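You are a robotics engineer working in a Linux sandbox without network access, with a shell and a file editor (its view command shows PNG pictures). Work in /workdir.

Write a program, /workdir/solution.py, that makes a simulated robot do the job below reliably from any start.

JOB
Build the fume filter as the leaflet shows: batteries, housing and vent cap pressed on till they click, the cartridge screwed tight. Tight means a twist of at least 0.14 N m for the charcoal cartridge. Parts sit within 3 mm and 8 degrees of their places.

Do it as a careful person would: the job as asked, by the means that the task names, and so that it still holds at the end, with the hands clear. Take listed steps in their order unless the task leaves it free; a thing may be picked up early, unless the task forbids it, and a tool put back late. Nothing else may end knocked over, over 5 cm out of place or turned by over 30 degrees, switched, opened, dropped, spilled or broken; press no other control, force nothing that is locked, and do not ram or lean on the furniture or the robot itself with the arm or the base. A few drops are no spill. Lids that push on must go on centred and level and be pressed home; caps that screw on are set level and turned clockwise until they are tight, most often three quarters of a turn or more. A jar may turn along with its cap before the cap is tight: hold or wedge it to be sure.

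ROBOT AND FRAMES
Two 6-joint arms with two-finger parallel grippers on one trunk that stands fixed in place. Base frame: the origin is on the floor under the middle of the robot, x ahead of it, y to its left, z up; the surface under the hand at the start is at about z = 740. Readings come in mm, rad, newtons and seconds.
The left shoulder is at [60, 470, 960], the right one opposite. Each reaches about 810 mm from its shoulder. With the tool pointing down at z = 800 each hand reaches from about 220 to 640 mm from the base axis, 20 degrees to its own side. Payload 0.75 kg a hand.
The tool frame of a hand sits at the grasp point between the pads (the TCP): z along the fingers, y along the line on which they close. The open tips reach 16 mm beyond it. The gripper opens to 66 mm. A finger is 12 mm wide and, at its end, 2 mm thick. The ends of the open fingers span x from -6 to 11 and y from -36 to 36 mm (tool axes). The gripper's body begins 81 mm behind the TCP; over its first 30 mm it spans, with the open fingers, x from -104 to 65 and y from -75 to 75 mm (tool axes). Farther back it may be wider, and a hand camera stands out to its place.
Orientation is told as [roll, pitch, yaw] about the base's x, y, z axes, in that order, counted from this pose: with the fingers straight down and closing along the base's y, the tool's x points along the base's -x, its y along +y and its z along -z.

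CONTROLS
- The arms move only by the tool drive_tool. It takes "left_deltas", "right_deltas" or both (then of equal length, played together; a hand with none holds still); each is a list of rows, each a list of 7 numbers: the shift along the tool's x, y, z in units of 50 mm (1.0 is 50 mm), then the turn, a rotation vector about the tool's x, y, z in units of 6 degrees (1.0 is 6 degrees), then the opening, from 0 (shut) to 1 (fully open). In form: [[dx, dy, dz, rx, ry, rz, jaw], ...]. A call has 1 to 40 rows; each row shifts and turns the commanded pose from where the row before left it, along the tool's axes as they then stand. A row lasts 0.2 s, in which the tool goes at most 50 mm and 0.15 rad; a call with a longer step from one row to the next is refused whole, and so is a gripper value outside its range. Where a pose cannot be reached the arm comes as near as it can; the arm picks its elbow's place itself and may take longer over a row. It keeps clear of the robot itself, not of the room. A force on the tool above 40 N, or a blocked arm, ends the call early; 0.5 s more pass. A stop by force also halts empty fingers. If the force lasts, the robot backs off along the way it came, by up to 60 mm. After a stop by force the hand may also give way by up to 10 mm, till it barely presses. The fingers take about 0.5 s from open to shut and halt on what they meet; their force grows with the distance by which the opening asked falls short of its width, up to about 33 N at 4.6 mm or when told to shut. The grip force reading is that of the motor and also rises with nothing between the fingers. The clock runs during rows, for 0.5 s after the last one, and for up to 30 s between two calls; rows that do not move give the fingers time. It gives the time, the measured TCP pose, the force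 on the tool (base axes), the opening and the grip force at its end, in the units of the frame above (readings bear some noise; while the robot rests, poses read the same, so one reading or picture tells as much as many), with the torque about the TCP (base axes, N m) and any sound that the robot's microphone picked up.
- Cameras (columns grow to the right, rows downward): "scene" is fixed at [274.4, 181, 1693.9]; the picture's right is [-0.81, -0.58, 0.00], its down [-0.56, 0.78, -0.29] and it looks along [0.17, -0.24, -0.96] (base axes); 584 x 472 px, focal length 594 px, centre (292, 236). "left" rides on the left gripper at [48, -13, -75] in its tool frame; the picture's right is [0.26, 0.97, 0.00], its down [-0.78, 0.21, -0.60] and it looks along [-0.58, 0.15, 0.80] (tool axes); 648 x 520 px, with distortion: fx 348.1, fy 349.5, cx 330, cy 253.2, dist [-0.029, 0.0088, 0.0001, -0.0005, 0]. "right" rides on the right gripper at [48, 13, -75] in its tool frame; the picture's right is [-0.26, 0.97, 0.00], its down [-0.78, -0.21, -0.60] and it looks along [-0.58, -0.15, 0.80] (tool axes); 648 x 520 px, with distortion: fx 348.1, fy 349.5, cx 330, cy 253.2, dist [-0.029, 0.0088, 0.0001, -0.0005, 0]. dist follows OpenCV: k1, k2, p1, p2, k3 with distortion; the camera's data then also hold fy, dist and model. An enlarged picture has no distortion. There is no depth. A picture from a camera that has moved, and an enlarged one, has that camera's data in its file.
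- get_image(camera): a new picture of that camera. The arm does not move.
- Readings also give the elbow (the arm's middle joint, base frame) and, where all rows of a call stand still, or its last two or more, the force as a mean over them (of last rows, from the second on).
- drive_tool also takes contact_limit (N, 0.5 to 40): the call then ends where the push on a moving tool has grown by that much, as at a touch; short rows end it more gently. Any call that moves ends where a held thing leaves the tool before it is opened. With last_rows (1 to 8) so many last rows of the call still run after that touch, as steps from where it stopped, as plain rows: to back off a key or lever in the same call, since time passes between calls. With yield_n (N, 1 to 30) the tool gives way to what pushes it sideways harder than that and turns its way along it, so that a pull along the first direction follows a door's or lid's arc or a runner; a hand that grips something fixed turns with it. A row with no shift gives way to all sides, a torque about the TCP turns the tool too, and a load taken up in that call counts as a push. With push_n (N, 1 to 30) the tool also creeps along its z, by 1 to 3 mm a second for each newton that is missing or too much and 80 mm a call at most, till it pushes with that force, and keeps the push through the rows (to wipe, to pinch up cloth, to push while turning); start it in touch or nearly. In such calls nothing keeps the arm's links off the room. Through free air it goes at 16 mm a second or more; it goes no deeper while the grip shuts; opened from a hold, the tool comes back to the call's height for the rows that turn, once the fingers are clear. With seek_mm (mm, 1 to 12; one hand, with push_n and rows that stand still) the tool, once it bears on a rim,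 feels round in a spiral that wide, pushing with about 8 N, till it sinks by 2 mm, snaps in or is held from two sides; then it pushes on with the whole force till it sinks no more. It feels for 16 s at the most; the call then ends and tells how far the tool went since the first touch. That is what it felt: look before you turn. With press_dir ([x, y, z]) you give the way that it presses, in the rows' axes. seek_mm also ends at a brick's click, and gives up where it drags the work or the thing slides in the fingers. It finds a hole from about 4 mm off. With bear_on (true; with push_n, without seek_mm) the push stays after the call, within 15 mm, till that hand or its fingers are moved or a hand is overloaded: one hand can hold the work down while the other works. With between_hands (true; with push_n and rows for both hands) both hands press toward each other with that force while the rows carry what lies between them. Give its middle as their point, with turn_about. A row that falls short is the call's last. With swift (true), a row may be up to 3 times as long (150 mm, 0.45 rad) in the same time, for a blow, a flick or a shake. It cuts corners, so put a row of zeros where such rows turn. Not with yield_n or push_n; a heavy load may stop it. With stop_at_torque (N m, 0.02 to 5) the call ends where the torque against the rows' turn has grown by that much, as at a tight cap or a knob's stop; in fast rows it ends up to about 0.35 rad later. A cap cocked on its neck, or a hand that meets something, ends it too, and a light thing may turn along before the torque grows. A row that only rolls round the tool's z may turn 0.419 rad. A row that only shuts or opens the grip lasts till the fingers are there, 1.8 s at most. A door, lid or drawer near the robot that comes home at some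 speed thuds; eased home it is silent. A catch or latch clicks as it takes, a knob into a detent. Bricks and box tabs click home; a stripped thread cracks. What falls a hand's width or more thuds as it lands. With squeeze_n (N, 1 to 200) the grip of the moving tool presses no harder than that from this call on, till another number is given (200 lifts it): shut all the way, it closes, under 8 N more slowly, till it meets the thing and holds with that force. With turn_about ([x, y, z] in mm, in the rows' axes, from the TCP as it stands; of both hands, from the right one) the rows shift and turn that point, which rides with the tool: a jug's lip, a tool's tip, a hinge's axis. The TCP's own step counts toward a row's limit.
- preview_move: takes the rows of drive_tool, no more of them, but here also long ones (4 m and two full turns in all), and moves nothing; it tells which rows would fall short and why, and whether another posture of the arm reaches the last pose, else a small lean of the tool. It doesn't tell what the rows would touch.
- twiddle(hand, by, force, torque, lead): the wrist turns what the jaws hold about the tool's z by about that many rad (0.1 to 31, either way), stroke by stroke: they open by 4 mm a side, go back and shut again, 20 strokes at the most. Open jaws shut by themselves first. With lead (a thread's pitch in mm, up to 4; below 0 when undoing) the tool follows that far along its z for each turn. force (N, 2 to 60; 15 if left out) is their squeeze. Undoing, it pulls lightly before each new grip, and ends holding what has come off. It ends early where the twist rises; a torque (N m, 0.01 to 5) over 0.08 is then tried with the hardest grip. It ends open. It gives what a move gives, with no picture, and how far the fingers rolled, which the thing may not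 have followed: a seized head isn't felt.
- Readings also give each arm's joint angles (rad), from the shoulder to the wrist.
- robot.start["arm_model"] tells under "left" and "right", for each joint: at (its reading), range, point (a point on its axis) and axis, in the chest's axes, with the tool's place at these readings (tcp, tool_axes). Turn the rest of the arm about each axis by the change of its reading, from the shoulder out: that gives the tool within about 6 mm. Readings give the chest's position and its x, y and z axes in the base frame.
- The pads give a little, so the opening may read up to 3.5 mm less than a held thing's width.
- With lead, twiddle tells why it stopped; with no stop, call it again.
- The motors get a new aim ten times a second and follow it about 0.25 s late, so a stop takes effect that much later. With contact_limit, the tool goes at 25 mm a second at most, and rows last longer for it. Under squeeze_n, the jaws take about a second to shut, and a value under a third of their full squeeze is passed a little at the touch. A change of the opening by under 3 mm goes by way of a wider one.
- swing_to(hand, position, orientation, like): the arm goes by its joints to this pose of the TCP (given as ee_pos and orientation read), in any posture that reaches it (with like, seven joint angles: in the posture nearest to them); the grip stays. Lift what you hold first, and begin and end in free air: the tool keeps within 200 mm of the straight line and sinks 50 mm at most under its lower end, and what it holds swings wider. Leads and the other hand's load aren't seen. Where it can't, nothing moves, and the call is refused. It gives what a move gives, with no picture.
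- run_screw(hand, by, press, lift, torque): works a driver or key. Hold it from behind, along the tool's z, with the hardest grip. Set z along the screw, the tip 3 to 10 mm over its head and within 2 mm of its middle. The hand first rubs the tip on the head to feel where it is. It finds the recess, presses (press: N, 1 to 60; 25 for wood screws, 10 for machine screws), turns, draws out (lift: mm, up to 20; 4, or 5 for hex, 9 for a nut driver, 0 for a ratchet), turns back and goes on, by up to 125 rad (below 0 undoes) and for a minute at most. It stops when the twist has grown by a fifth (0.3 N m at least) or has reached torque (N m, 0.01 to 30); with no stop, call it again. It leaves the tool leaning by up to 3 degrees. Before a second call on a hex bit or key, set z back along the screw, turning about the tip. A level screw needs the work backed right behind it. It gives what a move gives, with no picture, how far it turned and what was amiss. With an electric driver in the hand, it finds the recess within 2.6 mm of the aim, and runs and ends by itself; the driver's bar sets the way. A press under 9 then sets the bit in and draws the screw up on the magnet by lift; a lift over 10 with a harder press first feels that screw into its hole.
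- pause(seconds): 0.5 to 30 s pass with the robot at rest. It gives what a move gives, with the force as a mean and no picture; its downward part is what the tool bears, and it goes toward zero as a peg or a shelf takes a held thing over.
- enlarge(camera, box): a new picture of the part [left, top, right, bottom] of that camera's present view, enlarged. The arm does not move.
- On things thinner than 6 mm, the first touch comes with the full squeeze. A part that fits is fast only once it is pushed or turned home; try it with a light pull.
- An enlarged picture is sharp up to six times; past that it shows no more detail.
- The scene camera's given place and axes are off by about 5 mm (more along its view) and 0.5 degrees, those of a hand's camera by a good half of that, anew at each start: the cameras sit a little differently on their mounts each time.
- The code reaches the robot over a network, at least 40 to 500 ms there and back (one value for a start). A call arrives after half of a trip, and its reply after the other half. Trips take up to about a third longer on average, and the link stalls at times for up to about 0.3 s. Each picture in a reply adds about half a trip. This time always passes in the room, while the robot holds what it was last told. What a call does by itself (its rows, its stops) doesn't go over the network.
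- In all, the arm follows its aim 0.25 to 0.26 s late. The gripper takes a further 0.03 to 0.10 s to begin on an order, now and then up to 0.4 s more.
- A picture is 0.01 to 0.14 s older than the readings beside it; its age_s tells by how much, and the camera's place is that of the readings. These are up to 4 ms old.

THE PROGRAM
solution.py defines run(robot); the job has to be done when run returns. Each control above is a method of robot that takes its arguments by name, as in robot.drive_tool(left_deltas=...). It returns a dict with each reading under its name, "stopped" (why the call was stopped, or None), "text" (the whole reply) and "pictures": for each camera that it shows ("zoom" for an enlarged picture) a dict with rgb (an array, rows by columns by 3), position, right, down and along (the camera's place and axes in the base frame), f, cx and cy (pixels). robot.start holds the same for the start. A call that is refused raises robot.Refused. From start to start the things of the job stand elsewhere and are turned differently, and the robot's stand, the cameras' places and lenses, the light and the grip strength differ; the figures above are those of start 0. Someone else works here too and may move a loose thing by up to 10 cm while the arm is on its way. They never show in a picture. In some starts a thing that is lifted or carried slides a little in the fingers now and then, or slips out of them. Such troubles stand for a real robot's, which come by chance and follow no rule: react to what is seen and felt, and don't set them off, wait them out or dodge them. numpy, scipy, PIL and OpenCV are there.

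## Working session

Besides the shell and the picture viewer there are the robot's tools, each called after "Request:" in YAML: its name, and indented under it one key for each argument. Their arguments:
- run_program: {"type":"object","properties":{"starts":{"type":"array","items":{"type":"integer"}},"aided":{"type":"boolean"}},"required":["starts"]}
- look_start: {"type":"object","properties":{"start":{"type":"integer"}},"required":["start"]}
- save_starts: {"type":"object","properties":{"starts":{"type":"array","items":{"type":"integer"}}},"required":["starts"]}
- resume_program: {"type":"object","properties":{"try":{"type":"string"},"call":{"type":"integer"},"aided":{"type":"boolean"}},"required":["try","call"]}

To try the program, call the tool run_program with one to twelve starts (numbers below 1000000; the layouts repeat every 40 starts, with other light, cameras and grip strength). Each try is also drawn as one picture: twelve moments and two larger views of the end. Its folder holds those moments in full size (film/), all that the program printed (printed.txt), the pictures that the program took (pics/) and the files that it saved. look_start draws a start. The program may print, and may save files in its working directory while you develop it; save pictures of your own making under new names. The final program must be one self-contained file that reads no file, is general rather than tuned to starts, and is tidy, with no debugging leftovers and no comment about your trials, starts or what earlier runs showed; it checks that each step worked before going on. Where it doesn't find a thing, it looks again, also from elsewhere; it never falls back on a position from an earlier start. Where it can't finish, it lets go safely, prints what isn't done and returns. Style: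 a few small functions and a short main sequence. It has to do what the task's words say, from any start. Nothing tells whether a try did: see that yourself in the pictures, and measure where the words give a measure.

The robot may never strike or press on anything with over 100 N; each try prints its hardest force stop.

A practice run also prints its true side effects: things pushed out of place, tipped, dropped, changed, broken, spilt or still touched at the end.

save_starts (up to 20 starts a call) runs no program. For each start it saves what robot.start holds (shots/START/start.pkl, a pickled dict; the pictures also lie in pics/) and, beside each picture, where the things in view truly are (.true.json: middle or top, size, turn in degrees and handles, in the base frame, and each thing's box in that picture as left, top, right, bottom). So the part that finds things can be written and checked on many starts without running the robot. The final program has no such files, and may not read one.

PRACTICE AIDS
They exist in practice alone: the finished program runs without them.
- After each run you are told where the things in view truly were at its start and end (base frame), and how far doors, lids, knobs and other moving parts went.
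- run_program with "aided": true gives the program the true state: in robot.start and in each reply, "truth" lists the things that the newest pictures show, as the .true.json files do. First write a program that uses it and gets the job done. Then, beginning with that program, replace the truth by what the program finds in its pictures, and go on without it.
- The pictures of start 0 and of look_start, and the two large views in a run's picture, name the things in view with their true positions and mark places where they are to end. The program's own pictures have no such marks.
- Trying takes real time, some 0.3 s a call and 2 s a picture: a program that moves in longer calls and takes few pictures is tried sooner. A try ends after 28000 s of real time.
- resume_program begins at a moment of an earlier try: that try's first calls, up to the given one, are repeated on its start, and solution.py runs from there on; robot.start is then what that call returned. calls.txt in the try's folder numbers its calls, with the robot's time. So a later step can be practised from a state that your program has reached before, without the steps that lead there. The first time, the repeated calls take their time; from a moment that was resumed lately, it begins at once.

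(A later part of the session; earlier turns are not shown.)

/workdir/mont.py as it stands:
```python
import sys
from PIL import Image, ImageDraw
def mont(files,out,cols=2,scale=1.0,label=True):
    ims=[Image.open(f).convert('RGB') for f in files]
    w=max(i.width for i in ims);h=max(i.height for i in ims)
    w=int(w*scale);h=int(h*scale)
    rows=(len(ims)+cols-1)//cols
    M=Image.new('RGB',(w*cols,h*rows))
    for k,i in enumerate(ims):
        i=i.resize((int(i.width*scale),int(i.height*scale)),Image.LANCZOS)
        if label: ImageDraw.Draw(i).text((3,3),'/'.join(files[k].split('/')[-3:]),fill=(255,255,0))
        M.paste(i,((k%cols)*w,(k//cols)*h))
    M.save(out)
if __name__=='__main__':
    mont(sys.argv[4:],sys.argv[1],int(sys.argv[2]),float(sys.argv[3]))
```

```bash
cd /workdir && cat src/c_see.py src/d_kin.py
```

```text
# ---------------------------------------------------------------- fitting outlines to a picture

class View:
    """A picture with its lens and the pose that was given for its camera."""

    def __init__(self, picture):
        self.rgb = np.asarray(picture["rgb"], np.float32)
        self.focal = np.array([picture["f"], picture.get("fy", picture["f"])])
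        self.centre = np.array([picture["cx"], picture["cy"]])
        self.bend = picture["dist"][:2] if "dist" in picture else (0, 0)
        axes = np.array([picture[k] for k in ("right", "down", "along")]).T
        self.pose = pose(picture["position"], Rotation.from_matrix(axes).as_matrix())
        self.size = np.array(self.rgb.shape[1::-1])
        self.smooth = cv2.GaussianBlur(self.rgb, (0, 0), 0.7)

    def project(self, points):
        xy = points[..., :2] / np.maximum(points[..., 2:], 1.0)
        r2 = np.minimum(np.sum(xy ** 2, -1, keepdims=True), 2.5)
        return xy * (1 + self.bend[0] * r2 + self.bend[1] * r2 ** 2) * self.focal + self.centre - 0.5

    def shows(self, pixels, border=4):
        return np.all((pixels > border) & (pixels < self.size - 1 - border), -1)

    def ground(self, pixel, z):
        ray = self.pose[:3, :3] @ np.r_[(np.asarray(pixel) + 0.5 - self.centre) / self.focal, 1]
        return self.pose[:3, 3] + ray * (z - self.pose[2, 3]) / ray[2]

    def sample(self, image, pixels):
        pixels = pixels.astype(np.float32)
        return cv2.remap(image, pixels[..., 0], pixels[..., 1], cv2.INTER_LINEAR, borderMode=cv2.BORDER_REPLICATE)


class Outline:
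    """The parts of a thing's outlines that a view shows when the thing is at T in the camera's frame."""

    def __init__(self, view, pieces, T, blockers=(), gap=4.0):
        eye = inv(T)[:3, 3]
        spacing = gap * max(norm(eye), 40) / view.focal[0]
        drawn = [p for p in pieces if p.tint.any()]
        found = [p.outline(eye, spacing) for p in drawn]
        points, out, along = (np.vstack([f[k] for f in found]) for k in range(3))
        which = np.concatenate([np.full(len(f[0]), k) for k, f in enumerate(found)])
        seen = apply(T, points)
        keep = view.shows(view.project(seen)) & (seen[:, 2] > 5)
        for piece in pieces:
            if piece.solid:
                keep[keep] = ~piece.hides(eye, points[keep], -0.15)
        for others, U, margin in blockers:
            local = apply(inv(U), seen)
            for piece in others:
                if piece.solid:
                    keep[keep] = ~piece.hides(inv(U)[:3, 3], local[keep], margin)
        self.points, self.which = points[keep], which[keep]
        self.tints = np.array([p.tint for p in drawn], np.float32)[self.which]
        self.pixels = view.project(seen[keep])
        tangent = view.project(apply(T, self.points + 0.05 * along[keep])) - self.pixels
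        outward = view.project(apply(T, self.points + 0.05 * out[keep])) - self.pixels
        normal = tangent[:, ::-1] * (1, -1)
        self.normals = normal * (np.sign(np.sum(normal * outward, 1)) / (norm(normal) + 1e-12))[:, None]
        self.debug = drawn, np.vstack([f[3][0] for f in found])[keep], np.concatenate([f[3][1] for f in found])[keep]


def edges(view, outline, reach):
    """For each outline point: offsets along its normal at which there are edges, and how well each fits its tint."""
    steps = np.arange(-reach - 2.5, reach + 2.6, 0.5)
    line = outline.pixels[:, None] + steps[:, None] * outline.normals[:, None]
    side = (outline.normals[:, ::-1] * (1, -1))[:, None]
    colour = sum(view.sample(view.smooth, line + k * side) for k in (-1, 0, 1)) / 3
    slope = norm(colour[:, 2:] - colour[:, :-2])
    before, here, after = slope[:, 3:-5], slope[:, 4:-4], slope[:, 5:-3]
    level = np.einsum("nsc,nc->ns", np.log(colour + 15), outline.tints)
    contrast = level[:, 2:-8] - level[:, 8:-2]
    peak = (here > before) & (here >= after) & (here > 1.5) & (contrast > 0.04)
    offsets = steps[5:-5] + 0.25 * (before - after) / np.minimum(before - 2 * here + after, -1e-6)
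    return np.where(peak, offsets, 0), np.where(peak, np.minimum(contrast / 0.2, 1), 0)


def match(view, outline, reach):
    """The offset of the likeliest edge at each outline point, and its weight."""
    offsets, quality = edges(view, outline, reach)
    best = np.argmax(quality * np.exp(-(offsets / reach) ** 2), 1)[:, None]
    return np.take_along_axis(offsets, best, 1)[:, 0], np.take_along_axis(quality, best, 1)[:, 0]


def leverage(view, outline, T):
    """How far each outline point moves along its normal when the thing shifts or turns in its own frame."""
    moved = [view.project(apply(T @ untwist(v), outline.points)) for v in np.eye(6) * 1e-3]
    return np.stack([np.sum((m - outline.pixels) * outline.normals, 1) for m in moved], 1) * 1e3


def support(view, outline):
    """The share of the outline that lies on fitting edges."""
    if len(outline.points) < 12:
        return 0.0
    offsets, quality = match(view, outline, 2.0)
    return float(np.mean(np.sqrt(quality) * (np.abs(offsets) < 1.3)))


def refine(view, pieces, T, prior, spread, blockers=(), reaches=(10, 7, 5, 3, 2, 2)):
    """Move a thing from T onto the edges; `spread` tells how far it may lie from `prior`, in its own axes."""
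    stiff = np.diag(1 / np.asarray(spread, float) ** 2) if np.ndim(spread) == 1 else np.linalg.inv(spread)
    for reach in reaches:
        outline = Outline(view, pieces, T, blockers)
        if len(outline.points) < 12:
            return T, 0.0
        offsets, quality = match(view, outline, reach)
        J, step, away = leverage(view, outline, T), np.zeros(6), twist(inv(prior) @ T)
        for scale in reach * np.array([1.0, 0.6, 0.4, 0.3]):
            w = quality / (1 + ((offsets - J @ step) / scale) ** 2) ** 2 / (1 + reach / 2) ** 2
            step = np.linalg.solve(J.T @ (J * w[:, None]) + stiff, J.T @ (w * offsets) - stiff @ away)
        T = T @ untwist(step)
    return T, support(view, Outline(view, pieces, T, blockers))


def slide(view, pieces, T, reach, blockers=(), count=1):
    """Poses like T, slid across the picture by up to `reach` pixels to where the outline fits best."""
    outline = Outline(view, pieces, T, blockers, gap=7.0)
    if len(outline.points) < 8:
        return []
    level = cv2.GaussianBlur(np.log(view.rgb + 15), (0, 0), 2.5)
    slopes = np.dstack([cv2.Sobel(level, cv2.CV_32F, *k) / 8 for k in ((1, 0), (0, 1))])
    slopes = np.pad(slopes, ((reach, reach), (reach, reach), (0, 0)))
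    weights = -np.hstack([outline.tints * outline.normals[:, k:k + 1] for k in (0, 1)]).astype(np.float32)
    score = 0
    for (u, v), w in zip(np.rint(outline.pixels).astype(int), weights):
        score = score + np.clip(slopes[v:v + 2 * reach + 1:2, u:u + 2 * reach + 1:2] @ w, -0.01, 0.035)
    middle, found = apply(T, outline.points.mean(0)), []
    for _ in range(count):
        v, u = np.unravel_index(np.argmax(score), score.shape)
        moved = middle + np.r_[(2 * np.array([u, v]) - reach) / view.focal * middle[2], 0]
        found.append((score[v, u] / len(weights), shift(*(moved - middle)) @ T))
        score[max(v - 4, 0):v + 5, max(u - 4, 0):u + 5] = -np.inf
    return found


# ---------------------------------------------------------------- the arm's geometry

UPPER, OFFSET, FORE, HAND = 300.0, 59.5, 300.0, 199.7
LOW = np.array([-3.054, -1.815, 0.035, -3.054, -1.832, -3.054])
HIGH = np.array([3.054, 1.221, 3.106, 3.054, 2.199, 3.054])


class Chain:
    """An arm's six joints: azimuth, shoulder, elbow, forearm roll, wrist pitch and wrist roll."""

    def __init__(self, shoulder, sense):
        self.shoulder, self.sense = np.asarray(shoulder, float), sense

    def frames(self, q):
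        T, frames = pose(self.shoulder), []
        links = [(0, 0, 0), (0, 0, 0), (OFFSET, 0, UPPER), (0, 0, FORE), (0, 0, 0), (0, 0, 0)]
        for k, (angle, link) in enumerate(zip(q, links)):
            axis = np.array((0, 1, 0) if k in (1, 2, 4) else (0, 0, self.sense))
            T = T @ pose(link, turn(angle * axis))
            frames.append((T[:3, 3], T[:3, :3] @ axis))
        return frames, T @ shift(z=HAND)

    def tool(self, q):
        return self.frames(q)[1]

    def jacobian(self, q):
        frames, T = self.frames(q)
        return np.array([np.r_[np.cross(axis, T[:3, 3] - point), axis] for point, axis in frames]).T

    def joints(self, T):
        """Joint angles for a tool pose, elbow up; the elbow's is negative where the pose is too far."""
        x, y, z = T[:3, 3] - HAND * T[:3, 2] - self.shoulder
        azimuth, span, upper = np.arctan2(y, x), np.sqrt(x * x + y * y + z * z), np.hypot(UPPER, OFFSET)
        bend = np.arccos(np.clip((span ** 2 - upper ** 2 - FORE ** 2) / (2 * upper * FORE), -1, 1))
        lift = np.arctan2(np.hypot(x, y), z) - np.arctan2(FORE * np.sin(bend), upper + FORE * np.cos(bend))
        skew = np.arctan2(OFFSET, UPPER)
        (ca, cp), (sa, sp) = np.cos([azimuth, lift + bend]), np.sin([azimuth, lift + bend])
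        W = np.array([[ca * cp, sa * cp, -sp], [-sa, ca, 0], [ca * sp, sa * sp, cp]]) @ T[:3, :3]
        rolls = self.sense * np.array([azimuth, np.arctan2(W[1, 2], W[0, 2]), np.arctan2(W[2, 1], -W[2, 0])])
        elbow = bend + skew if span < upper + FORE else -1.0
        return np.array([rolls[0], lift - skew, elbow, rolls[1], np.arccos(np.clip(W[2, 2], -1, 1)), rolls[2]])
```

```bash
cd /workdir && cat src/e_arm.py src/y_debug.py; cat exp2.py 2>/dev/null || cat src/exp2.py; cat m.sh
```

```text
# ---------------------------------------------------------------- moving an arm

STICTION = np.array([2.0, 20.0, 7.5, 3.5, 3.5, 2.0]) * 1e-3
SAG = np.array([0.0, -11.0, 2.0, 0.0, -1.0, 0.0]) * 1e-3
STIFFNESS = np.array([300.0, 310.0, 310.0, 120.0, 120.0, 120.0]) * 1e3
ROW_UNITS = np.r_[[50.0] * 3, [deg(6)] * 3]
OPEN = 66.0


class Arm:
    """One arm. Its methods speak of where the tool truly is, as its camera last measured against the readings."""

    def __init__(self, robot, hand):
        self.robot, self.hand = robot, hand
        shoulder = np.add(robot.start["arm_model"][hand]["point"][1], robot.start["chest position"])
        self.chain = Chain(shoulder, -1 if hand == "left" else 1)
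        self.slack_place, self.slack_axes, self.sag = np.zeros(3), np.eye(3), SAG.copy()
        self.jaw, self.sounds = OPEN, ""
        self.take(robot.start)
        self.aim = self.read
        self.mount = inv(self.read) @ View(robot.start["pictures"][hand]).pose

    def take(self, reply):
        axes = Rotation.from_euler("xyz", reply[self.hand + "_orientation"]).as_matrix() @ DOWN
        self.read, self.reply = pose(reply[self.hand + "_ee_pos"], axes), reply
        self.width = reply[self.hand + "_gripper_width"]

    @property
    def tool(self):
        return pose(self.read[:3, 3] + self.slack_place, self.slack_axes @ self.read[:3, :3])

    def fix(self, tool):
        self.slack_place, self.slack_axes = tool[:3, 3] - self.read[:3, 3], tool[:3, :3] @ self.read[:3, :3].T

    def joints(self, tool):
        return self.chain.joints(pose(tool[:3, 3] - self.slack_place, self.slack_axes.T @ tool[:3, :3]))

    def drive(self, aims, **options):
        """Send commanded poses, one a row. Returns whether all of them ran."""
        for first in range(0, len(aims), 40):
            part = [self.aim] + aims[first:first + 40]
            rows = [[*map(float, twist(inv(a) @ b) / ROW_UNITS), self.jaw / OPEN] for a, b in zip(part, part[1:])]
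            self.take(self.robot.drive_tool(**{self.hand + "_deltas": rows}, **options))
            self.aim = self.read if self.reply["stopped"] else part[-1]
            DEBUG_reply(self)
            if self.reply["stopped"]:
                return False
        return True

    def follow(self, path, press=0.0, relax=True, **options):
        """Run through joint angles, each led by its joint's friction; then push down by `press` newtons, or rest."""
        path = np.array([self.chain.joints(self.read), *path])
        if path[:, 2].min() < 0:
            raise Trouble(f"the {self.hand} arm does not reach there")
        lead = STICTION * np.tanh(np.diff(path, axis=0) / 1e-3)
        aims = list(path[1:] + self.sag + lead)
        if press:
            give = -press * self.chain.jacobian(path[-1])[2] / STIFFNESS
            aims += [aims[-1] + give * share for share in np.linspace(0, 1, int(press / 3) + 2)[1:]]
        aims += [aims[-1]] * 2 + ([path[-1] + self.sag] if relax and not press else [])
        poses = [self.aim]
        for q in aims:
            T = self.chain.tool(np.clip(q, LOW, HIGH))
            count = int(np.max(norm(twist(inv(poses[-1]) @ T).reshape(2, 3)) / (48, 0.145))) + 1
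            poses += [between(poses[-1], T, (k + 1) / count) for k in range(count)]
        return self.drive(poses[1:], **options)

    def line(self, goal, step=12.0):
        start = self.tool
        count = int(np.max(norm(twist(inv(start) @ goal).reshape(2, 3)) / (step, 0.1))) + 1
        return [self.joints(between(start, goal, (k + 1) / count)) for k in range(count)]

    def move(self, goal, step=12.0):
        """Go straight through free air, and learn from the miss how the joints sag."""
        if not self.follow(self.line(goal, step)):
            raise Trouble(f"the {self.hand} arm was stopped: {self.reply['stopped']}")
        self.sag += 0.5 * np.clip(self.joints(goal) - self.chain.joints(self.read), -0.008, 0.008)

    def sweep(self, goal):
        """Go by the joints, with the height changing evenly."""
        a, b = self.chain.joints(self.read), self.joints(goal)
        count = int(max(norm(goal[:3, 3] - self.tool[:3, 3]) / 32, norm(b - a) / 0.14)) + 2
        path = []
        for share in 0.5 - 0.5 * np.cos(np.linspace(0, np.pi, count + 3)[1:]):
            T = self.chain.tool(a + share * (b - a))
            T[2, 3] = max(T[2, 3], self.read[2, 3] + share * (goal[2, 3] - self.tool[2, 3]))
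            q = self.chain.joints(T)
            path.append(q if q[2] > 0 else a + share * (b - a))
        if not self.follow(path):
            raise Trouble(f"the {self.hand} arm was stopped: {self.reply['stopped']}")

    def grip(self, opening):
        self.jaw = float(np.clip(opening, 0, OPEN))
        self.drive([self.aim] * 2)

    def view(self):
        return View(self.robot.get_image(camera=self.hand)["pictures"][self.hand])

    def fingers(self):
        return finger_shape(self.width), inv(self.mount), 1.5

    def calibrate(self, view):
        """Find how the camera sits on its mount, from the fingers in its picture."""
        given, tips = inv(self.mount), finger_shape(self.width)
        fits = [refine(view, tips, given @ shift(x, 0, z), given, [2.5] * 3 + [0.004] * 3, reaches=(30, 20, 12, 8, 5, 3, 2, 2))
                for x, z in ((0, 0), (3, 3), (-3, -3), (3, -3), (-3, 3))]
        T, score = max(fits, key=lambda fit: fit[1])
        self.mount = inv(T)
        return score


import pickle, time
np.set_printoptions(precision=1, suppress=True, linewidth=200)
KNOWN = ("clock", "left_", "right_", "chest", "left joints", "right joints", "stops so far")
LOG = []
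def DEBUG_reply(arm):
    extra = [l for l in arm.reply["text"].split("\n") if not l.startswith(KNOWN)]
    if extra: print("      >>", arm.reply["clock"], arm.hand, extra)
def DEBUG_draw(view, items, name):
    im = view.rgb.astype("u1")
    for pieces, T, blockers in items:
        o = Outline(view, pieces, T, blockers)
        if len(o.points) == 0: continue
        off, q = match(view, o, 2)
        for p, f, w in zip(o.pixels, off, q):
            cv2.circle(im, tuple(int(x) for x in np.rint(p)), 1, (0, 255, 255) if w > 0 and abs(f) < 1.3 else (255, 0, 0), -1)
    LOG.append(name)
    cv2.imwrite("d%03d_%s.jpg" % (len(LOG), name.replace(" ", "_")), im[..., ::-1])
def show(T):
    v = twist(T); return "[%.1f %.1f %.1f | %.1f %.1f %.1f]" % (*v[:3], *np.degrees(v[3:]))
NAMES={'filter chassis':'chassis','filter fan':'fan','battery pack':'battery','filter housing':'housing','charcoal cartridge':'cartridge','dust filter':'dust filter','vent cap':'vent cap'}
TIPS={'fan':9,'battery':7,'housing':10,'cartridge':28,'dust filter':9,'vent cap':8}
TOP={'fan':20,'battery':22,'housing':40,'cartridge':57,'dust filter':20,'vent cap':25}
def moved(pieces,T): return [Piece(apply(T,p.points),p.tint,p.solid) for p in pieces]
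def locate(arm,view,pieces,W,blockers,reach=60,name=''):
    G=inv(arm.tool@arm.mount)@W;sp=[12,12,12,.06,.06,.06]
    c=[x[1] for x in slide(view,pieces,G,reach,blockers,count=3)]+[G]
    T,sc=max((refine(view,pieces,x,G,sp,blockers) for x in c),key=lambda x:x[1])
    arm.fix(W@inv(T)@inv(arm.mount))
    return T,sc
def held(arm,view,kind,H):
    G=inv(arm.mount)@H;sp=[4,4,4,.06,.06,.06];bl=[arm.fingers()]
    c=[x[1] for x in slide(view,SHAPES[kind],G,24,bl,count=2)]+[G]
    T,sc=max((refine(view,SHAPES[kind],x,G,sp,bl) for x in c),key=lambda x:x[1])
    return arm.mount@T,sc
def pick(arm,kind,W,yaw):
    G=spin(yaw)@shift(3.75,0,TIPS[kind]+16)@pose(axes=DOWN);goal=W@G
    arm.jaw=OPEN
    arm.move(pose(np.r_[arm.tool[:2,3],900],arm.tool[:3,:3]),25);arm.sweep(pose(np.r_[goal[:2,3],900],goal[:3,:3]))
    for k,h in enumerate((45,8,8)):
        hov=shift(z=TOP[kind]-TIPS[kind]+h)@goal
        arm.move(hov,20);v=arm.view();T,sc=locate(arm,v,SHAPES[kind],W,[arm.fingers()])
        print('  pick',kind,round(sc,2),show(inv(hov)@arm.tool),'slack',arm.slack_place,np.degrees(turn_of(arm.slack_axes)))
    DEBUG_draw(v,[(SHAPES[kind],T,[arm.fingers()])],'pick '+kind)
    arm.move(goal,8);print('  at',show(inv(goal)@arm.tool));arm.grip(0);arm.grip(0);print('  width',arm.width,arm.reply[arm.hand+'_grasp_force'])
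    H=inv(arm.tool)@W
    arm.move(shift(z=15)@arm.tool);v=arm.view();H2,sc=held(arm,v,kind,H);print('  held',round(sc,2),show(inv(H)@H2),show(G@H2),arm.width)
    DEBUG_draw(v,[(SHAPES[kind],inv(arm.mount)@H2,[arm.fingers()])],'held '+kind)
    return H2
def place(arm,kind,H,base,B,seat,first,press,off=np.eye(4)):
    arm.move(pose(np.r_[arm.tool[:2,3],900],arm.tool[:3,:3]),25);goal=B@seat@inv(H);arm.sweep(pose(np.r_[goal[:2,3],900],goal[:3,:3]))
    def look(tag):
        nonlocal H
        v=arm.view();H,s1=held(arm,v,kind,H);bl=[arm.fingers(),(SHAPES[kind],inv(arm.mount)@H,1.)]
        T,s2=locate(arm,v,base,B,bl);rel=inv(B@seat)@arm.tool@H
        print('  ',tag,kind,round(s1,2),round(s2,2),show(rel),'H',show(pose(axes=DOWN)@H),'slack',arm.slack_place,np.degrees(turn_of(arm.slack_axes)),arm.reply[arm.hand+'_contact_force'],arm.width)
        DEBUG_draw(v,[(SHAPES[kind],inv(arm.mount)@H,[arm.fingers()]),(base,T,bl)],tag+' '+kind)
        return rel
    for k,h in enumerate((30,5,4,4,4,4)):
        arm.move(B@seat@off@shift(z=first+h)@inv(H),12);rel=look('hover')
        e=twist(inv(off)@rel)
        if k>0 and norm(e[:2])<.6 and norm(e[3:])<deg(1): break
    arm.follow(arm.line(B@seat@off@inv(H),3),press=2);look('down')
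    for f in press:
        arm.follow([arm.chain.joints(arm.read)+[0,.002,0,0,0,0]],press=f);look('press%d'%f)
    arm.follow([arm.chain.joints(arm.read)]);arm.grip(arm.width+12);arm.move(shift(z=40)@arm.tool)
    print([ (t['name'],t['centre'],t['yaw'],t['tilt'],t['foot_top_z']) for t in robot_truth(arm) if NAMES.get(t['name']) in (kind,'chassis')])
def robot_truth(arm): return arm.robot.get_image(camera=arm.hand)['truth']
def run(robot):
    A={h:Arm(robot,h) for h in HANDS}
    for h,a in A.items():
        print(a.calibrate(View(robot.start['pictures'][h])),show(a.mount))
        a.sweep(flat(250,400 if h=='left' else -400,0,1000)@pose(axes=DOWN))
    W={}
    for t in robot.get_image(camera='scene')['truth']:
        if t['name'] in NAMES: W.setdefault(NAMES[t['name']],[]).append(flat(*t['centre'][:2],deg(t['yaw'])))
    B=W['chassis'][0];L=A['left'];R=A['right']
    # start 5: chassis yaw -177
    H=pick(L,'fan',W['fan'][0],0);place(L,'fan',H,SHAPES['chassis'],B,shift(z=10)@spin(np.pi),6,[6])
    base=SHAPES['chassis']+moved(SHAPES['fan'],shift(z=10))
    L.move(shift(z=80)@L.tool,25);L.sweep(flat(250,400,0,1000)@pose(axes=DOWN))
    b=sorted(W['battery'],key=lambda T:T[0,3])
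    H=pick(R,'battery',b[0],0);place(R,'battery',H,base,B,shift(45,0,10)@spin(np.pi),7,[6,12,18,24])
    base=base+moved(SHAPES['battery'],shift(45,0,10))
    H=pick(R,'battery',b[1],0);place(R,'battery',H,base,B,shift(-45,0,10)@spin(np.pi),7,[6,12,18,24])
#!/bin/bash
# m.sh run cols scale pattern...
d=$1; c=$2; s=$3; shift 3; f=""
for p in "$@"; do f="$f $(ls runs/$d/$p)"; done
python3 mont.py tmp/a.png $c $s $f
```

```bash
cd /workdir && ls runs runs/008_start14 runs/008_start14/pics | head -60; cat lay.py; python3 lay.py | head -60; cat exp4.py
```

```text
runs:
002_start0
003_start0
004_start0
005_start0
005_start4
005_start5
006_start5
007_start1
007_start5
008_start14

runs/008_start14:
calls.txt
d001_pick_housing.jpg
d002_held_housing.jpg
film
film.png
pics
printed.txt
solution.py
z_hand.jpg
z_hand2.jpg
z_held_hou.jpg

runs/008_start14/pics:
000_left.json
000_left.png
000_right.json
000_right.png
000_scene.json
000_scene.png
109_zoom.json
109_zoom.png
112_zoom.json
112_zoom.png
126_left.json
126_left.png
129_left.json
129_left.png
132_left.json
132_left.png
140_left.json
140_left.png
141_zoom.json
141_zoom.png
import json,pickle,numpy as np,glob
for s in range(20):
    st=pickle.load(open(f'shots/{s}/start.pkl','rb'))
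    T={}
    for c in ('scene','left','right'):
        for t in json.load(open(f'shots/{s}/pics/000_{c}.true.json'))['things']:
            T[(t['name'],tuple(t['centre']))]=t
    o=[]
    for (n,c),t in sorted(T.items()):
        if any(k in n for k in ('filter','battery','cartridge','vent')):
            o.append(f"{n.split()[-1][:4]}({c[0]:.0f},{c[1]:.0f},{t['foot_top_z'][0]:.0f};{t['yaw']:.0f})")
    print(s,' '.join(o))
    p=st['pictures']
    print('    scene',p['scene']['position'],p['scene']['along'],p['scene']['f'],p['scene']['rgb'].shape,'L',p['left']['f'],p['left']['rgb'].shape,'R',p['right']['f'], st['left_ee_pos'],st['right_ee_pos'],st['arm_model']['left']['point'][1],st['chest position'])
print(st['pictures']['left'].keys())
print(sorted({(t['name'],tuple(t['size'])) for s in range(20) for t in json.load(open(f'shots/{s}/pics/000_scene.true.json'))['things']}))
0 pack(353,-168,740;166) pack(431,-168,740;161) cart(457,-100,740;-93) filt(381,178,740;-50) chas(424,88,740;-176) fan(285,28,740;108) hous(572,159,740;91) leaf(749,-52,740;-97) cap(567,-230,740;59)
    scene [ 274.4  181.  1693.9] [ 0.1713 -0.2382 -0.956 ] 593.8 (472, 584, 3) L 348.1 (520, 648, 3) R 348.1 [263.2, 122.7, 1070.7] [331.7, -123.0, 994.2] [60.0, 470.0, 0.0] [-0.0, 0.1, 959.9]
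1 pack(439,-107,740;-26) pack(518,-13,740;-46) cart(296,21,740;-72) filt(594,148,740;-43) chas(426,110,740;-87) fan(297,188,740;-111) hous(536,293,740;-103) leaf(751,72,740;-95) cap(526,-131,740;158)
    scene [ 271.8  135.2 1734.8] [ 0.1251 -0.022  -0.9919] 448.3 (472, 584, 3) L 348.1 (520, 648, 3) R 348.1 [427.7, 245.6, 973.6] [277.3, -85.1, 1075.4] [60.0, 470.0, 0.0] [0.1, 0.1, 960.1]
2 pack(318,-186,740;-155) pack(406,10,740;100) cart(325,-80,740;-126) filt(327,71,740;11) chas(470,-115,740;111) fan(342,196,740;-172) hous(555,84,740;-116) leaf(736,-49,740;-92) cap(577,-229,740;79)
    scene [ 196.7 -691.6 1378.3] [ 0.2879  0.716  -0.6359] 648.4 (472, 584, 3) L 348.1 (520, 648, 3) R 348.1 [347.9, 67.8, 1020.3] [379.3, -176.2, 997.4] [60.0, 470.0, 0.0] [0.0, -0.1, 960.1]
3 pack(436,-200,740;92) pack(451,-248,740;90) cart(502,-136,740;156) filt(506,141,740;1) chas(490,45,740;-174) fan(354,-121,740;140) hous(333,103,740;-117) cap(592,-173,740;-68)
    scene [ 135.  -115.4 1692.8] [ 0.336   0.1562 -0.9288] 536.1 (472, 584, 3) L 348.1 (520, 648, 3) R 348.1 [274.8, 94.0, 1076.0] [399.1, -208.2, 1002.5] [60.0, 470.0, 0.0] [0.1, 0.1, 960.0]
4 pack(508,8,740;20) pack(549,-145,740;35) cart(323,-84,740;163) filt(294,237,740;32) chas(377,46,740;-154) fan(567,38,740;86) hous(472,201,740;-121) cap(479,-130,740;14)
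    scene [ 122.6   83.5 1719.4] [ 0.2316 -0.0391 -0.972 ] 479.4 (472, 584, 3) L 348.1 (520, 648, 3) R 348.1 [362.2, 210.1, 1058.3] [327.7, -134.6, 1024.1] [60.0, 470.0, 0.0] [-0.2, -0.3, 960.0]
5 pack(418,-103,740;68) pack(518,-98,740;-9) cart(320,-78,740;-65) filt(501,174,740;-68) chas(405,26,740;-177) fan(360,108,740;-7) hous(506,289,740;76) cap(535,-8,740;-1)
    scene [ 133.3  -72.8 1677.2] [ 0.27    0.1248 -0.9547] 469.9 (472, 584, 3) L 348.1 (520, 648, 3) R 348.1 [315.7, 161.1, 1067.8] [317.1, -158.1, 1063.0] [60.0, 470.0, 0.0] [0.1, -0.1, 960.1]
6 pack(450,-179,740;152) pack(531,-21,740;67) cart(339,-145,740;31) filt(374,204,740;-128) chas(389,25,740;3) fan(525,80,740;37) hous(549,215,740;-111) leaf(757,46,740;-83) cap(443,-103,740;-98)
    scene [ 162.2  -73.7 1706. ] [ 0.2084  0.1112 -0.9717] 455.9 (472, 584, 3) L 348.1 (520, 648, 3) R 348.1 [368.5, 197.9, 1016.0] [394.5, -136.2, 956.3] [60.0, 470.0, 0.0] [0.1, -0.1, 959.8]
7 pack(319,-96,740;-125) pack(537,-207,740;29) cart(551,-13,740;31) filt(463,168,740;-141) chas(430,-38,740;106) fan(442,-212,740;40) hous(583,104,740;41) cap(564,-123,740;21)
    scene [ 218.5  175.5 1733.6] [ 0.1961 -0.2661 -0.9438] 548.1 (472, 584, 3) L 348.1 (520, 648, 3) R 348.1 [338.4, 104.0, 990.3] [372.0, -190.4, 982.6] [60.0, 470.0, 0.0] [-0.1, 0.1, 959.9]
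8 pack(388,-248,740;-179) pack(535,-72,740;170) cart(559,-203,740;79) filt(397,111,740;-49) chas(411,-21,740;-97) fan(437,-166,740;81) hous(565,125,740;78) leaf(733,-29,740;-87) cap(296,-33,740;-15)
    scene [ 264.3 -206.1 1678.9] [ 0.119   0.1644 -0.9792] 479.6 (472, 584, 3) L 348.1 (520, 648, 3) R 348.1 [337.9, 107.6, 1042.9] [416.0, -305.3, 988.4] [60.0, 470.0, 0.0] [0.1, 0.1, 960.1]
9 pack(461,-114,740;88) pack(539,-87,740;111) cart(341,-166,740;64) filt(399,208,740;-4) chas(341,7,740;-2) fan(492,234,740;-162) hous(499,62,740;65) leaf(751,71,740;-91) cap(528,-245,740;-54)
    scene [ 106.8  -99.5 2080.5] [ 0.2186  0.0892 -0.9717] 648.4 (472, 584, 3) L 348.1 (520, 648, 3) R 348.1 [374.2, 187.5, 990.9] [313.2, -165.2, 1068.3] [60.0, 470.0, 0.0] [-0.3, 0.2, 959.8]
10 pack(480,-107,740;134) pack(626,-240,740;-68) cart(302,-51,740;81) filt(462,146,740;-171) chas(511,4,740;-176) fan(384,5,740;-75) hous(583,200,740;42) cap(559,-101,740;-62)
    scene [ 233.9   42.  1778.8] [ 0.1995 -0.0158 -0.9798] 421.0 (472, 584, 3) L 348.1 (520, 648, 3) R 348.1 [313.0, 166.1, 1062.9] [264.6, -119.2, 1080.8] [60.0, 470.0, 0.0] [0.1, -0.1, 960.0]
11 pack(425,111,740;179) pack(456,-183,740;15) cart(351,-56,740;-53) filt(382,259,740;69) chas(475,-57,740;87) fan(317,146,740;102) hous(499,139,740;-78) leaf(691,22,740;-101) cap(361,-180,740;116)
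    scene [ 122.6   30.7 1684.8] [ 0.284   0.0546 -0.9573] 554.4 (472, 584, 3) L 348.1 (520, 648, 3) R 348.1 [385.6, 161.0, 955.9] [369.7, -196.5, 1021.1] [60.0, 470.0, 0.0] [0.2, 0.0, 960.0]
12 pack(356,-127,740;-15) pack(534,14,740;9) cart(370,95,740;71) filt(295,66,740;-106) chas(495,-88,740;-163) fan(441,157,740;101) hous(575,155,740;85) leaf(748,17,740;-87) cap(303,-201,740;-83)
    scene [ 114.5  102.5 1694.7] [ 0.2884 -0.0876 -0.9535] 474.5 (472, 584, 3) L 348.1 (520, 648, 3) R 348.1 [370.6, 194.1, 1020.9] [337.3, -106.7, 978.6] [60.0, 470.0, 0.0] [-0.0, 0.0, 960.1]
13 pack(453,-65,740;-62) pack(556,-146,740;-134) cart(443,-139,740;168) filt(297,144,740;-94) chas(330,-1,740;129) fan(458,105,740;88) hous(565,-17,740;97) cap(299,-158,740;63)
    scene [ 238.2   18.8 1736.1] [ 0.1189 -0.0224 -0.9927] 451.3 (472, 584, 3) L 348.1 (520, 648, 3) R 348.1 [331.0, 126.1, 1053.8] [305.5, -179.7, 1069.5] [60.0, 470.0, 0.0] [0.2, -0.0, 960.0]
14 pack(286,-201,740;60) pack(412,-78,740;23) cart(516,-161,740;-149) filt(370,118,740;-10) chas(382,24,740;-177) fan(541,-62,740;-71) hous(477,174,740;73) cap(370,-154,740;121)
    scene [ 230.  -40. 1760.] [ 0.1577 -0.0436 -0.9865] 509.9 (472, 584, 3) L 348.1 (520, 648, 3) R 348.1 [341.3, 94.0, 1044.2] [323.9, -141.9, 1011.9] [60.0, 470.0, 0.0] [-0.1, -0.1, 960.0]
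15 pack(294,18,740;-110) pack(350,-66,740;118) cart(526,-139,740;-71) filt(360,119,740;96) chas(488,9,740;-11) fan(378,201,740;72) hous(504,230,740;40) cap(509,107,740;-114)
    scene [ 147.4  -73.8 1679.2] [ 0.2762  0.0855 -0.9573] 495.0 (472, 584, 3) L 348.1 (520, 648, 3) R 348.1 [326.3, 137.2, 1045.9] [304.5, -180.1, 1075.9] [60.0, 470.0, 0.0] [-0.1, 0.1, 960.0]
16 pack(285,-6,740;-57) pack(385,117,740;-145) cart(269,-80,740;149) filt(455,128,740;-47) chas(519,30,740;162) fan(281,134,740;-135) hous(532,213,740;-85) cap(428,-68,740;0)
    scene [ 146.1   -7.1 1741. ] [ 0.2221  0.0693 -0.9726] 433.3 (472, 584, 3) L 348.1 (520, 648, 3) R 348.1 [323.0, 145.2, 1028.9] [335.3, -113.3, 981.3] [60.0, 470.0, 0.0] [-0.0, -0.0, 960.1]
17 pack(294,-32,740;75) pack(310,-134,740;-118) cart(406,96,740;8) filt(521,199,740;98) chas(446,-118,740;9) fan(322,156,740;-75) hous(512,50,740;91) leaf(730,25,740;-92) cap(409,-235,740;-149)
    scene [  62.4   40.2 2073.7] [ 0.2312 -0.0267 -0.9725] 648.4 (472, 584, 3) L 348.1 (520, 648, 3) R 348.1 [371.2, 192.2, 1014.5] [322.6, -143.7, 1004.6] [60.0, 470.0, 0.0] [-0.2, 0.2, 960.2]
18 pack(461,-137,740;5) pack(513,-57,740;14) cart(328,156,740;-54) filt(485,224,740;64) chas(484,69,740;133) fan(320,1,740;-68) hous(352,310,740;171) leaf(738,131,740;-83) cap(446,-71,740;-82)
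    scene [ 233.4  267.9 1684.3] [ 0.1853 -0.2186 -0.9581] 561.2 (472, 584, 3) L 348.1 (520, 648, 3) R 348.1 [434.9, 344.7, 1019.3] [337.0, -109.6, 1040.5] [60.0, 470.0, 0.0] [-0.1, -0.0, 960.0]
19 pack(412,223,740;-37) pack(557,-140,740;-111) cart(481,307,740;-18) filt(318,90,740;173) chas(435,-7,740;-78) fan(289,238,740;-22) hous(468,150,740;-177) cap(309,22,740;-29)
    scene [ 220.6  385.5 1687. ] [ 0.1939 -0.3862 -0.9018] 576.3 (472, 584, 3) L 348.1 (520, 648, 3) R 348.1 [262.5, 123.1, 1068.9] [277.5, -82.9, 1043.2] [60.0, 470.0, 0.0] [0.0, -0.0, 960.0]
dict_keys(['position', 'right', 'down', 'along', 'f', 'cx', 'cy', 'fy', 'dist', 'model', 'age_s', 'rgb'])
[('battery pack', (26.0, 40.0, 22.0)), ('charcoal cartridge', (50.0, 49.0, 57.0)), ('dust filter', (34.0, 34.0, 20.0)), ('filter chassis', (152.0, 68.0, 21.0)), ('filter fan', (40.0, 40.0, 20.0)), ('filter housing', (140.0, 56.0, 40.0)), ('filter leaflet', (420.0, 193.0, 265.0)), ('locating cone', (14.0, 14.0, 17.0)), ('parting bed', (139.0, 57.0, 23.0)), ('pouring gate', (38.0, 18.0, 19.0)), ('printed tram', (52.0, 20.0, 22.0)), ('scrap tray', (260.0, 150.0, 26.0)), ('vent cap', (50.0, 49.0, 25.0))]
exec(open('/workdir/exp2.py').read().split('def run(robot)')[0])
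def run(robot):
    A={h:Arm(robot,h) for h in HANDS};L=A['left'];R=A['right'];D=[]
    for h,a in A.items():
        a.calibrate(View(robot.start['pictures'][h]))
    R.sweep(flat(250,-400,0,1000)@pose(axes=DOWN))
    def rows(a,T):
        p=[a.aim]+[a.chain.tool(a.chain.joints(a.aim)+(a.chain.joints(T)-a.chain.joints(a.aim))*k/8) for k in range(1,9)]
        return [[*map(float,twist(inv(x)@y)/ROW_UNITS),1] for x,y in zip(p,p[1:])]
    for y in (0,200):
      for yaw in (0,-45,-90,-135,135,90,45):
        o=[]
        for x in (200,220,240,260,280,300,320):
            t=robot.preview_move(left_deltas=rows(L,flat(x,y,deg(yaw),762)@pose(axes=DOWN)))['text'];o.append('X' if 'short' in t else '.')
        print(y,yaw,''.join(o))
    print(t)
    W={}
    for t in robot.start['truth']:
        if t['name'] in NAMES: W.setdefault(NAMES[t['name']],[]).append(flat(*t['centre'][:2],deg(t['yaw'])))
    def zoom(cam,P,half,tag):
        if cam=='scene': v=View(robot.start['pictures']['scene']);T=v.pose
        else: v=View(robot.start['pictures'][cam]);T=A[cam].tool@A[cam].mount
        c=apply(inv(T),P);u=v.project(c);w=half*v.focal[0]/c[2]
        u=np.clip(u,(w,w*.8),v.size-(w,w*.8))
        r=robot.enlarge(camera=cam,box=[int(x) for x in (u[0]-w,u[1]-w*.8,u[0]+w,u[1]+w*.8)]);cv2.imwrite(tag+'.jpg',r['pictures']['zoom']['rgb'][...,::-1]);D.append((tag,r['pictures']['zoom']))
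    L.sweep(flat(400,120,0,900)@pose(axes=DOWN));zoom('scene',[420,120,980],160,'z_hand')
    L.sweep(flat(400,120,deg(90),900)@pose(axes=DOWN));zoom('scene',[400,120,980],160,'z_hand2')
    for kind,h,yaw in (('fan','left',0),('housing','left',np.pi),('dust filter','left',1.0),('battery','right',0),('cartridge','right',1.5),('vent cap','right',.3)):
        a=A[h];b=A['left' if h=='right' else 'right'];s=1 if h=='left' else -1
        b.sweep(flat(250,-400*s,0,1000)@pose(axes=DOWN))
        P=W[kind][0]
        if kind in('dust filter','cartridge','vent cap'): P=flat(*P[:2,3],0);yaw=-.7*s
        else:
            yaw=min((k*np.pi for k in (0,1)),key=lambda y:abs(wrap(yaw_of(P)+y+.7*s)))
        try:
            H=pick(a,kind,P,yaw)
        except Trouble as e: print(kind,e);continue
        zoom(h,(a.tool@H@shift(z=10))[:3,3],40,'z_held_'+kind[:3])
        back=a.tool
        a.move(shift(z=110)@a.tool,25)
        # hold it sideways with its underside toward the other hand's camera
        T=pose((360,60*s,960),turn((-s*deg(100),0,0))@DOWN);T=pose((360,60*s,960),turn((0,0,s*deg(25)))@T[:3,:3])
        a.sweep(T)
        C=(T@H)[:3,3];d=-(T@H)[:3,2]
        yb=np.arctan2(-d[1],-d[0])+s*deg(15);Tb=flat(0,0,yb,0)@pose(axes=turn((0,-deg(15),0))@DOWN);al=(Tb@b.mount)[:3,2]
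        Tb[:3,3]=C-al*210-(Tb@b.mount)[:3,3]
        b.sweep(Tb);zoom(b.hand,C,90 if kind=='housing' else 45,'z_under_'+kind[:3])
        b.sweep(flat(250,-400*s,0,1000)@pose(axes=DOWN))
        a.sweep(shift(z=110)@back);a.move(back,20);a.move(shift(z=-16)@back,5);a.grip(OPEN);a.move(shift(z=100)@back,20)
    pickle.dump(D,open('log.pkl','wb'))
```

View /workdir/start0/pics/000_scene.png

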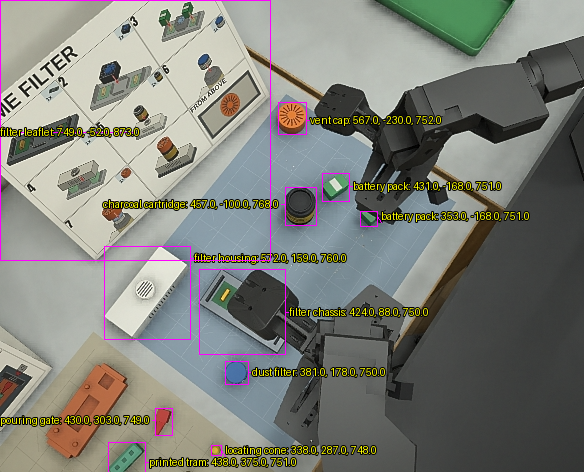

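```bash
cd /workdir && ./m.sh 008_start14 3 0.8 z_hand.jpg z_hand2.jpg z_held_hou.jpg d001* d002* ; cat runs/008_start14/printed.txt | head -40
```

```text
0 0 X......
0 -45 XX.....
0 -90 XX.....
0 -135 XX.....
0 135 XX.....
0 90 XX.....
0 45 XX.....
200 0 X......
200 -45 XX.....
200 -90 XX.....
200 -135 XX.....
200 135 XX....X
200 90 XX.....
200 45 XX.....
every row is in reach
fan the left arm does not reach there
      >> 81.4 left ['left hand out of reach, approached as far as the arm can: row 3 (row 3: joint 6 at its end (1 is at the shoulder); short by 9.0 mm and 0.122 rad)']
  pick housing 0.0 [-212.2 -72.3 -35.9 | 47.6 -28.7 -93.0] slack [ 0.  0. -0.] [ 0. -0.  0.]
  pick housing 0.0 [-240.3 -77.7 -47.2 | 47.5 -28.5 -92.6] slack [ 0.  0. -0.] [ 0. -0.  0.]
  pick housing 0.0 [-238.2 -81.4 -49.3 | 47.5 -28.2 -92.4] slack [ 0.  0. -0.] [ 0. -0.  0.]
  at [-268.6 -87.0 -65.0 | 47.7 -28.6 -92.3]
  width 0.0 19.5
      >> 124.2 left ['left hand out of reach, approached as far as the arm can: row 12 (row 12: joint 2 at its end (1 is at the shoulder); short by 16.0 mm and 0.087 rad)']
  held 0.0 [-0.0 0.0 0.0 | -0.0 0.0 0.0] [-123.1 -228.4 182.6 | -48.0 -29.0 -92.2] 0.0
Traceback (most recent call last):
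  File "solution.py", line 547, in run
    a.move(shift(z=110)@a.tool,25)
    ~~~~~~^^^^^^^^^^^^^^^^^^^^^^^^
  File "solution.py", line 452, in move
    if not self.follow(self.line(goal, step)):
           ~~~~~~~~~~~^^^^^^^^^^^^^^^^^^^^^^^
  File "solution.py", line 431, in follow
    raise Trouble(f"the {self.hand} arm does not reach there")
<run_path>.Trouble: the left arm does not reach there
```

View /workdir/tmp/a.png

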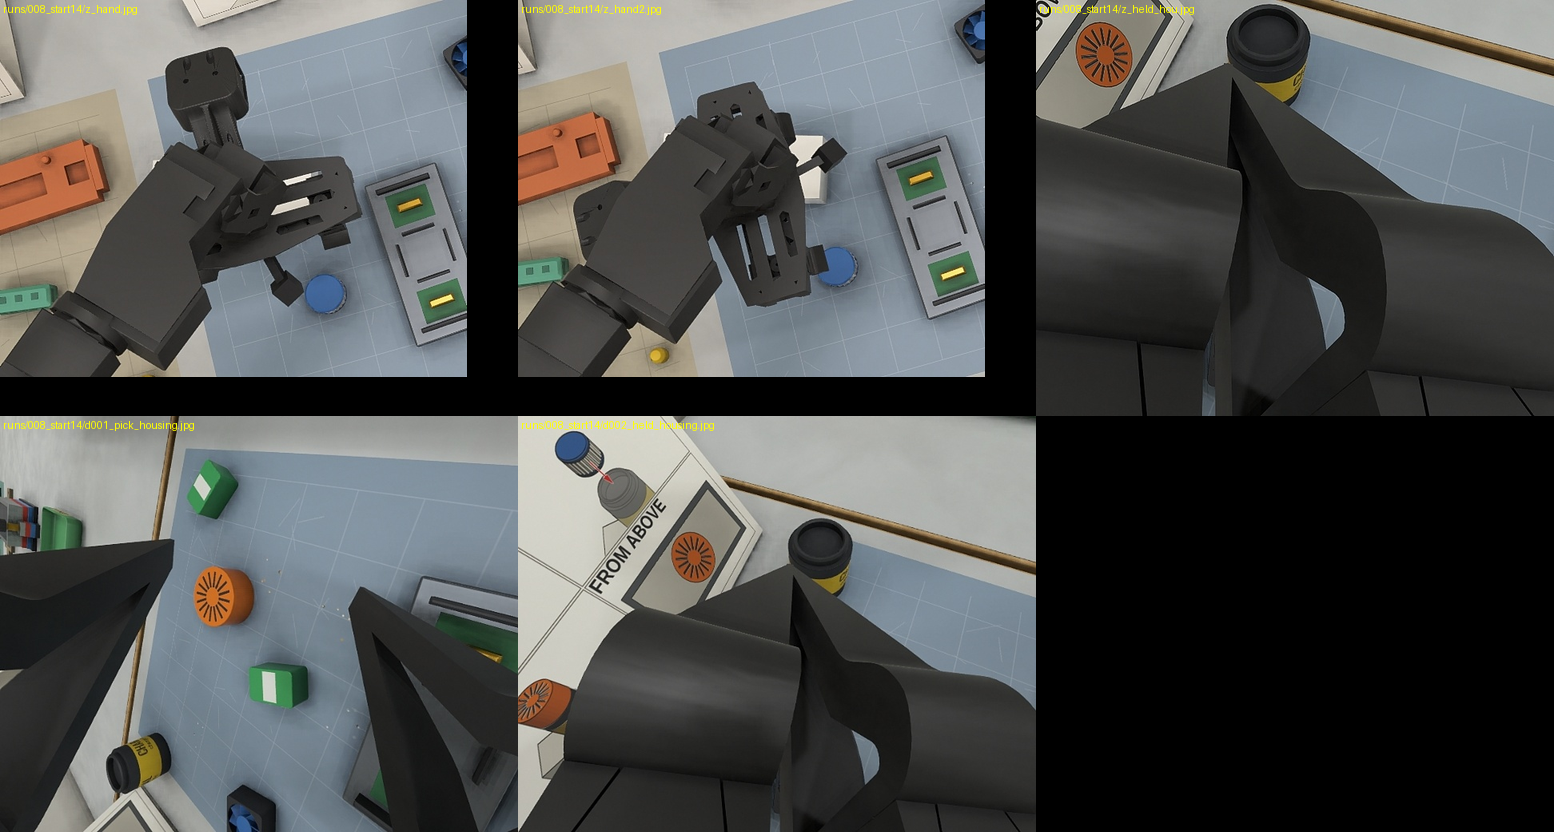

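```bash
cd /workdir && ls runs/006_start5 runs/004_start0 runs/003_start0 runs/003_start0/pics| head -90; grep -n "heard" -r runs/006_start5/printed.txt; cat runs/006_start5/printed.txt | cut -c1-220 | tail -32
```

```text
runs/003_start0:
calls.txt
film
film.png
log.pkl
pics
printed.txt
solution.py

runs/003_start0/pics:
000_left.json
000_left.png
000_right.json
000_right.png
000_scene.json
000_scene.png
004_scene.json
004_scene.png
006_left.json
006_left.png
009_left.json
009_left.png
011_left.json
011_left.png
052_left.json
052_left.png
054_left.json
054_left.png
057_left.json
057_left.png
061_left.json
061_left.png
064_left.json
064_left.png

runs/004_start0:
calls.txt
film
film.png
log.pkl
pics
printed.txt
solution.py

runs/006_start5:
calls.txt
d001_pick_fan.jpg
d002_held_fan.jpg
d003_hover_fan.jpg
d004_hover_fan.jpg
d005_hover_fan.jpg
d006_hover_fan.jpg
d007_hover_fan.jpg
d008_hover_fan.jpg
d009_down_fan.jpg
d010_press6_fan.jpg
d011_pick_battery.jpg
d012_held_battery.jpg
d013_hover_battery.jpg
d014_hover_battery.jpg
d015_hover_battery.jpg
d016_down_battery.jpg
d017_press6_battery.jpg
d018_press12_battery.jpg
d019_press18_battery.jpg
d020_press24_battery.jpg
d021_pick_battery.jpg
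d022_held_battery.jpg
film
film.png
pics
printed.txt
solution.py
28:      >> 126.6 right ['heard: snap']
   hover battery 0.86 0.82 [-0.1 -0.1 9.0 | -0.3 0.2 -0.2] H [-4.0 0.1 -23.2 | 0.4 0.1 -0.0] slack [ 2.1 -4.3  2.3] [0.1 2.3 1.1] [-6.4, -10.6, -2.4] 39.0
   down battery 0.92 0.77 [-0.4 0.1 3.8 | 0.1 0.1 0.1] H [-4.0 0.1 -23.2 | 0.4 0.3 -0.0] slack [ 1.5 -4.2  1.8] [0.2 2.2 1.1] [-9.8, -17.2, 10.1] 39.0
      >> 126.6 right ['heard: snap']
   press6 battery 0.94 0.76 [-0.5 0.0 1.9 | -0.3 0.5 0.1] H [-4.1 0.1 -23.2 | 0.3 0.4 -0.1] slack [ 1.7 -4.1  2. ] [0.2 2.3 1. ] [-9.2, -17.9, 8.8] 39.0
   press12 battery 0.93 0.76 [-0.5 0.0 1.4 | -0.4 0.5 0.0] H [-4.1 0.1 -23.2 | 0.3 0.4 -0.1] slack [ 1.5 -4.1  2. ] [0.3 2.2 1.1] [0.1, 0.1, 17.5] 39.0
   press18 battery 0.95 0.75 [-0.5 0.0 1.4 | -0.2 0.4 0.1] H [-4.1 0.1 -23.2 | 0.4 0.4 -0.0] slack [ 1.4 -4.   2.1] [0.2 2.2 1.1] [1.4, 2.3, 19.1] 39.0
   press24 battery 0.95 0.77 [-0.5 0.0 1.2 | 0.3 0.4 0.0] H [-4.1 0.2 -23.0 | 0.8 0.3 -0.1] slack [ 1.4 -4.   2. ] [0.1 2.2 1.1] [3.2, 2.6, 22.9] 39.0
[('filter chassis', [405.0, 26.0, 750.0], -177.0, 0, [740.0, 761.0]), ('battery pack', [518.0, -98.0, 751.0], -9.0, 0, [740.0, 762.0]), ('battery pack', [360.0, 24.0, 762.0], 3.0, 0, [751.0, 773.0])]
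  pick battery 1.0 [0.4 2.1 -2.7 | -0.5 -0.1 -0.4] slack [ 0.7 -2.8  2.7] [0.4 2.  1.3]
  pick battery 0.99 [-1.0 1.7 0.5 | -0.2 0.1 0.2] slack [ 0.8 -2.8  1.5] [0.4 2.1 1.2]
  pick battery 0.99 [2.2 -2.0 10.6 | 0.3 0.6 -0.0] slack [ 0.5 -2.9  0.3] [0.4 2.2 1.2]
  at [0.9 3.1 -4.0 | -0.5 -0.3 0.1]
  width 39.0 29.0
  held 0.99 [0.3 2.8 -0.6 | 0.8 -0.6 -0.0] [1.5 0.0 -3.8 | 0.2 -0.2 0.1] 39.0
      >> 171.7 right ['right hand out of reach, approached as far as the arm can: row 1 (row 1: the arm is stretched; short by 6.0 mm and 0.017 rad)']
Traceback (most recent call last):
  File "solution.py", line 572, in run
    H=pick(R,'battery',b[1],0);place(R,'battery',H,base,B,shift(-45,0,10)@spin(np.pi),7,[6,12,18,24])
                               ~~~~~^^^^^^^^^^^^^^^^^^^^^^^^^^^^^^^^^^^^^^^^^^^^^^^^^^^^^^^^^^^^^^^^^
  File "solution.py", line 547, in place
    arm.move(B@seat@off@shift(z=first+h)@inv(H),12);rel=look('hover')
    ~~~~~~~~^^^^^^^^^^^^^^^^^^^^^^^^^^^^^^^^^^^^^^^
  File "solution.py", line 452, in move
    if not self.follow(self.line(goal, step)):
           ~~~~~~~~~~~^^^^^^^^^^^^^^^^^^^^^^^
  File "solution.py", line 431, in follow
    raise Trouble(f"the {self.hand} arm does not reach there")
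<run_path>.Trouble: the right arm does not reach there
```

```bash
cd /workdir && ./m.sh 006_start5 3 0.8 d001* d002* d007* d012* d015* d020*
```

```text
(no output)
```

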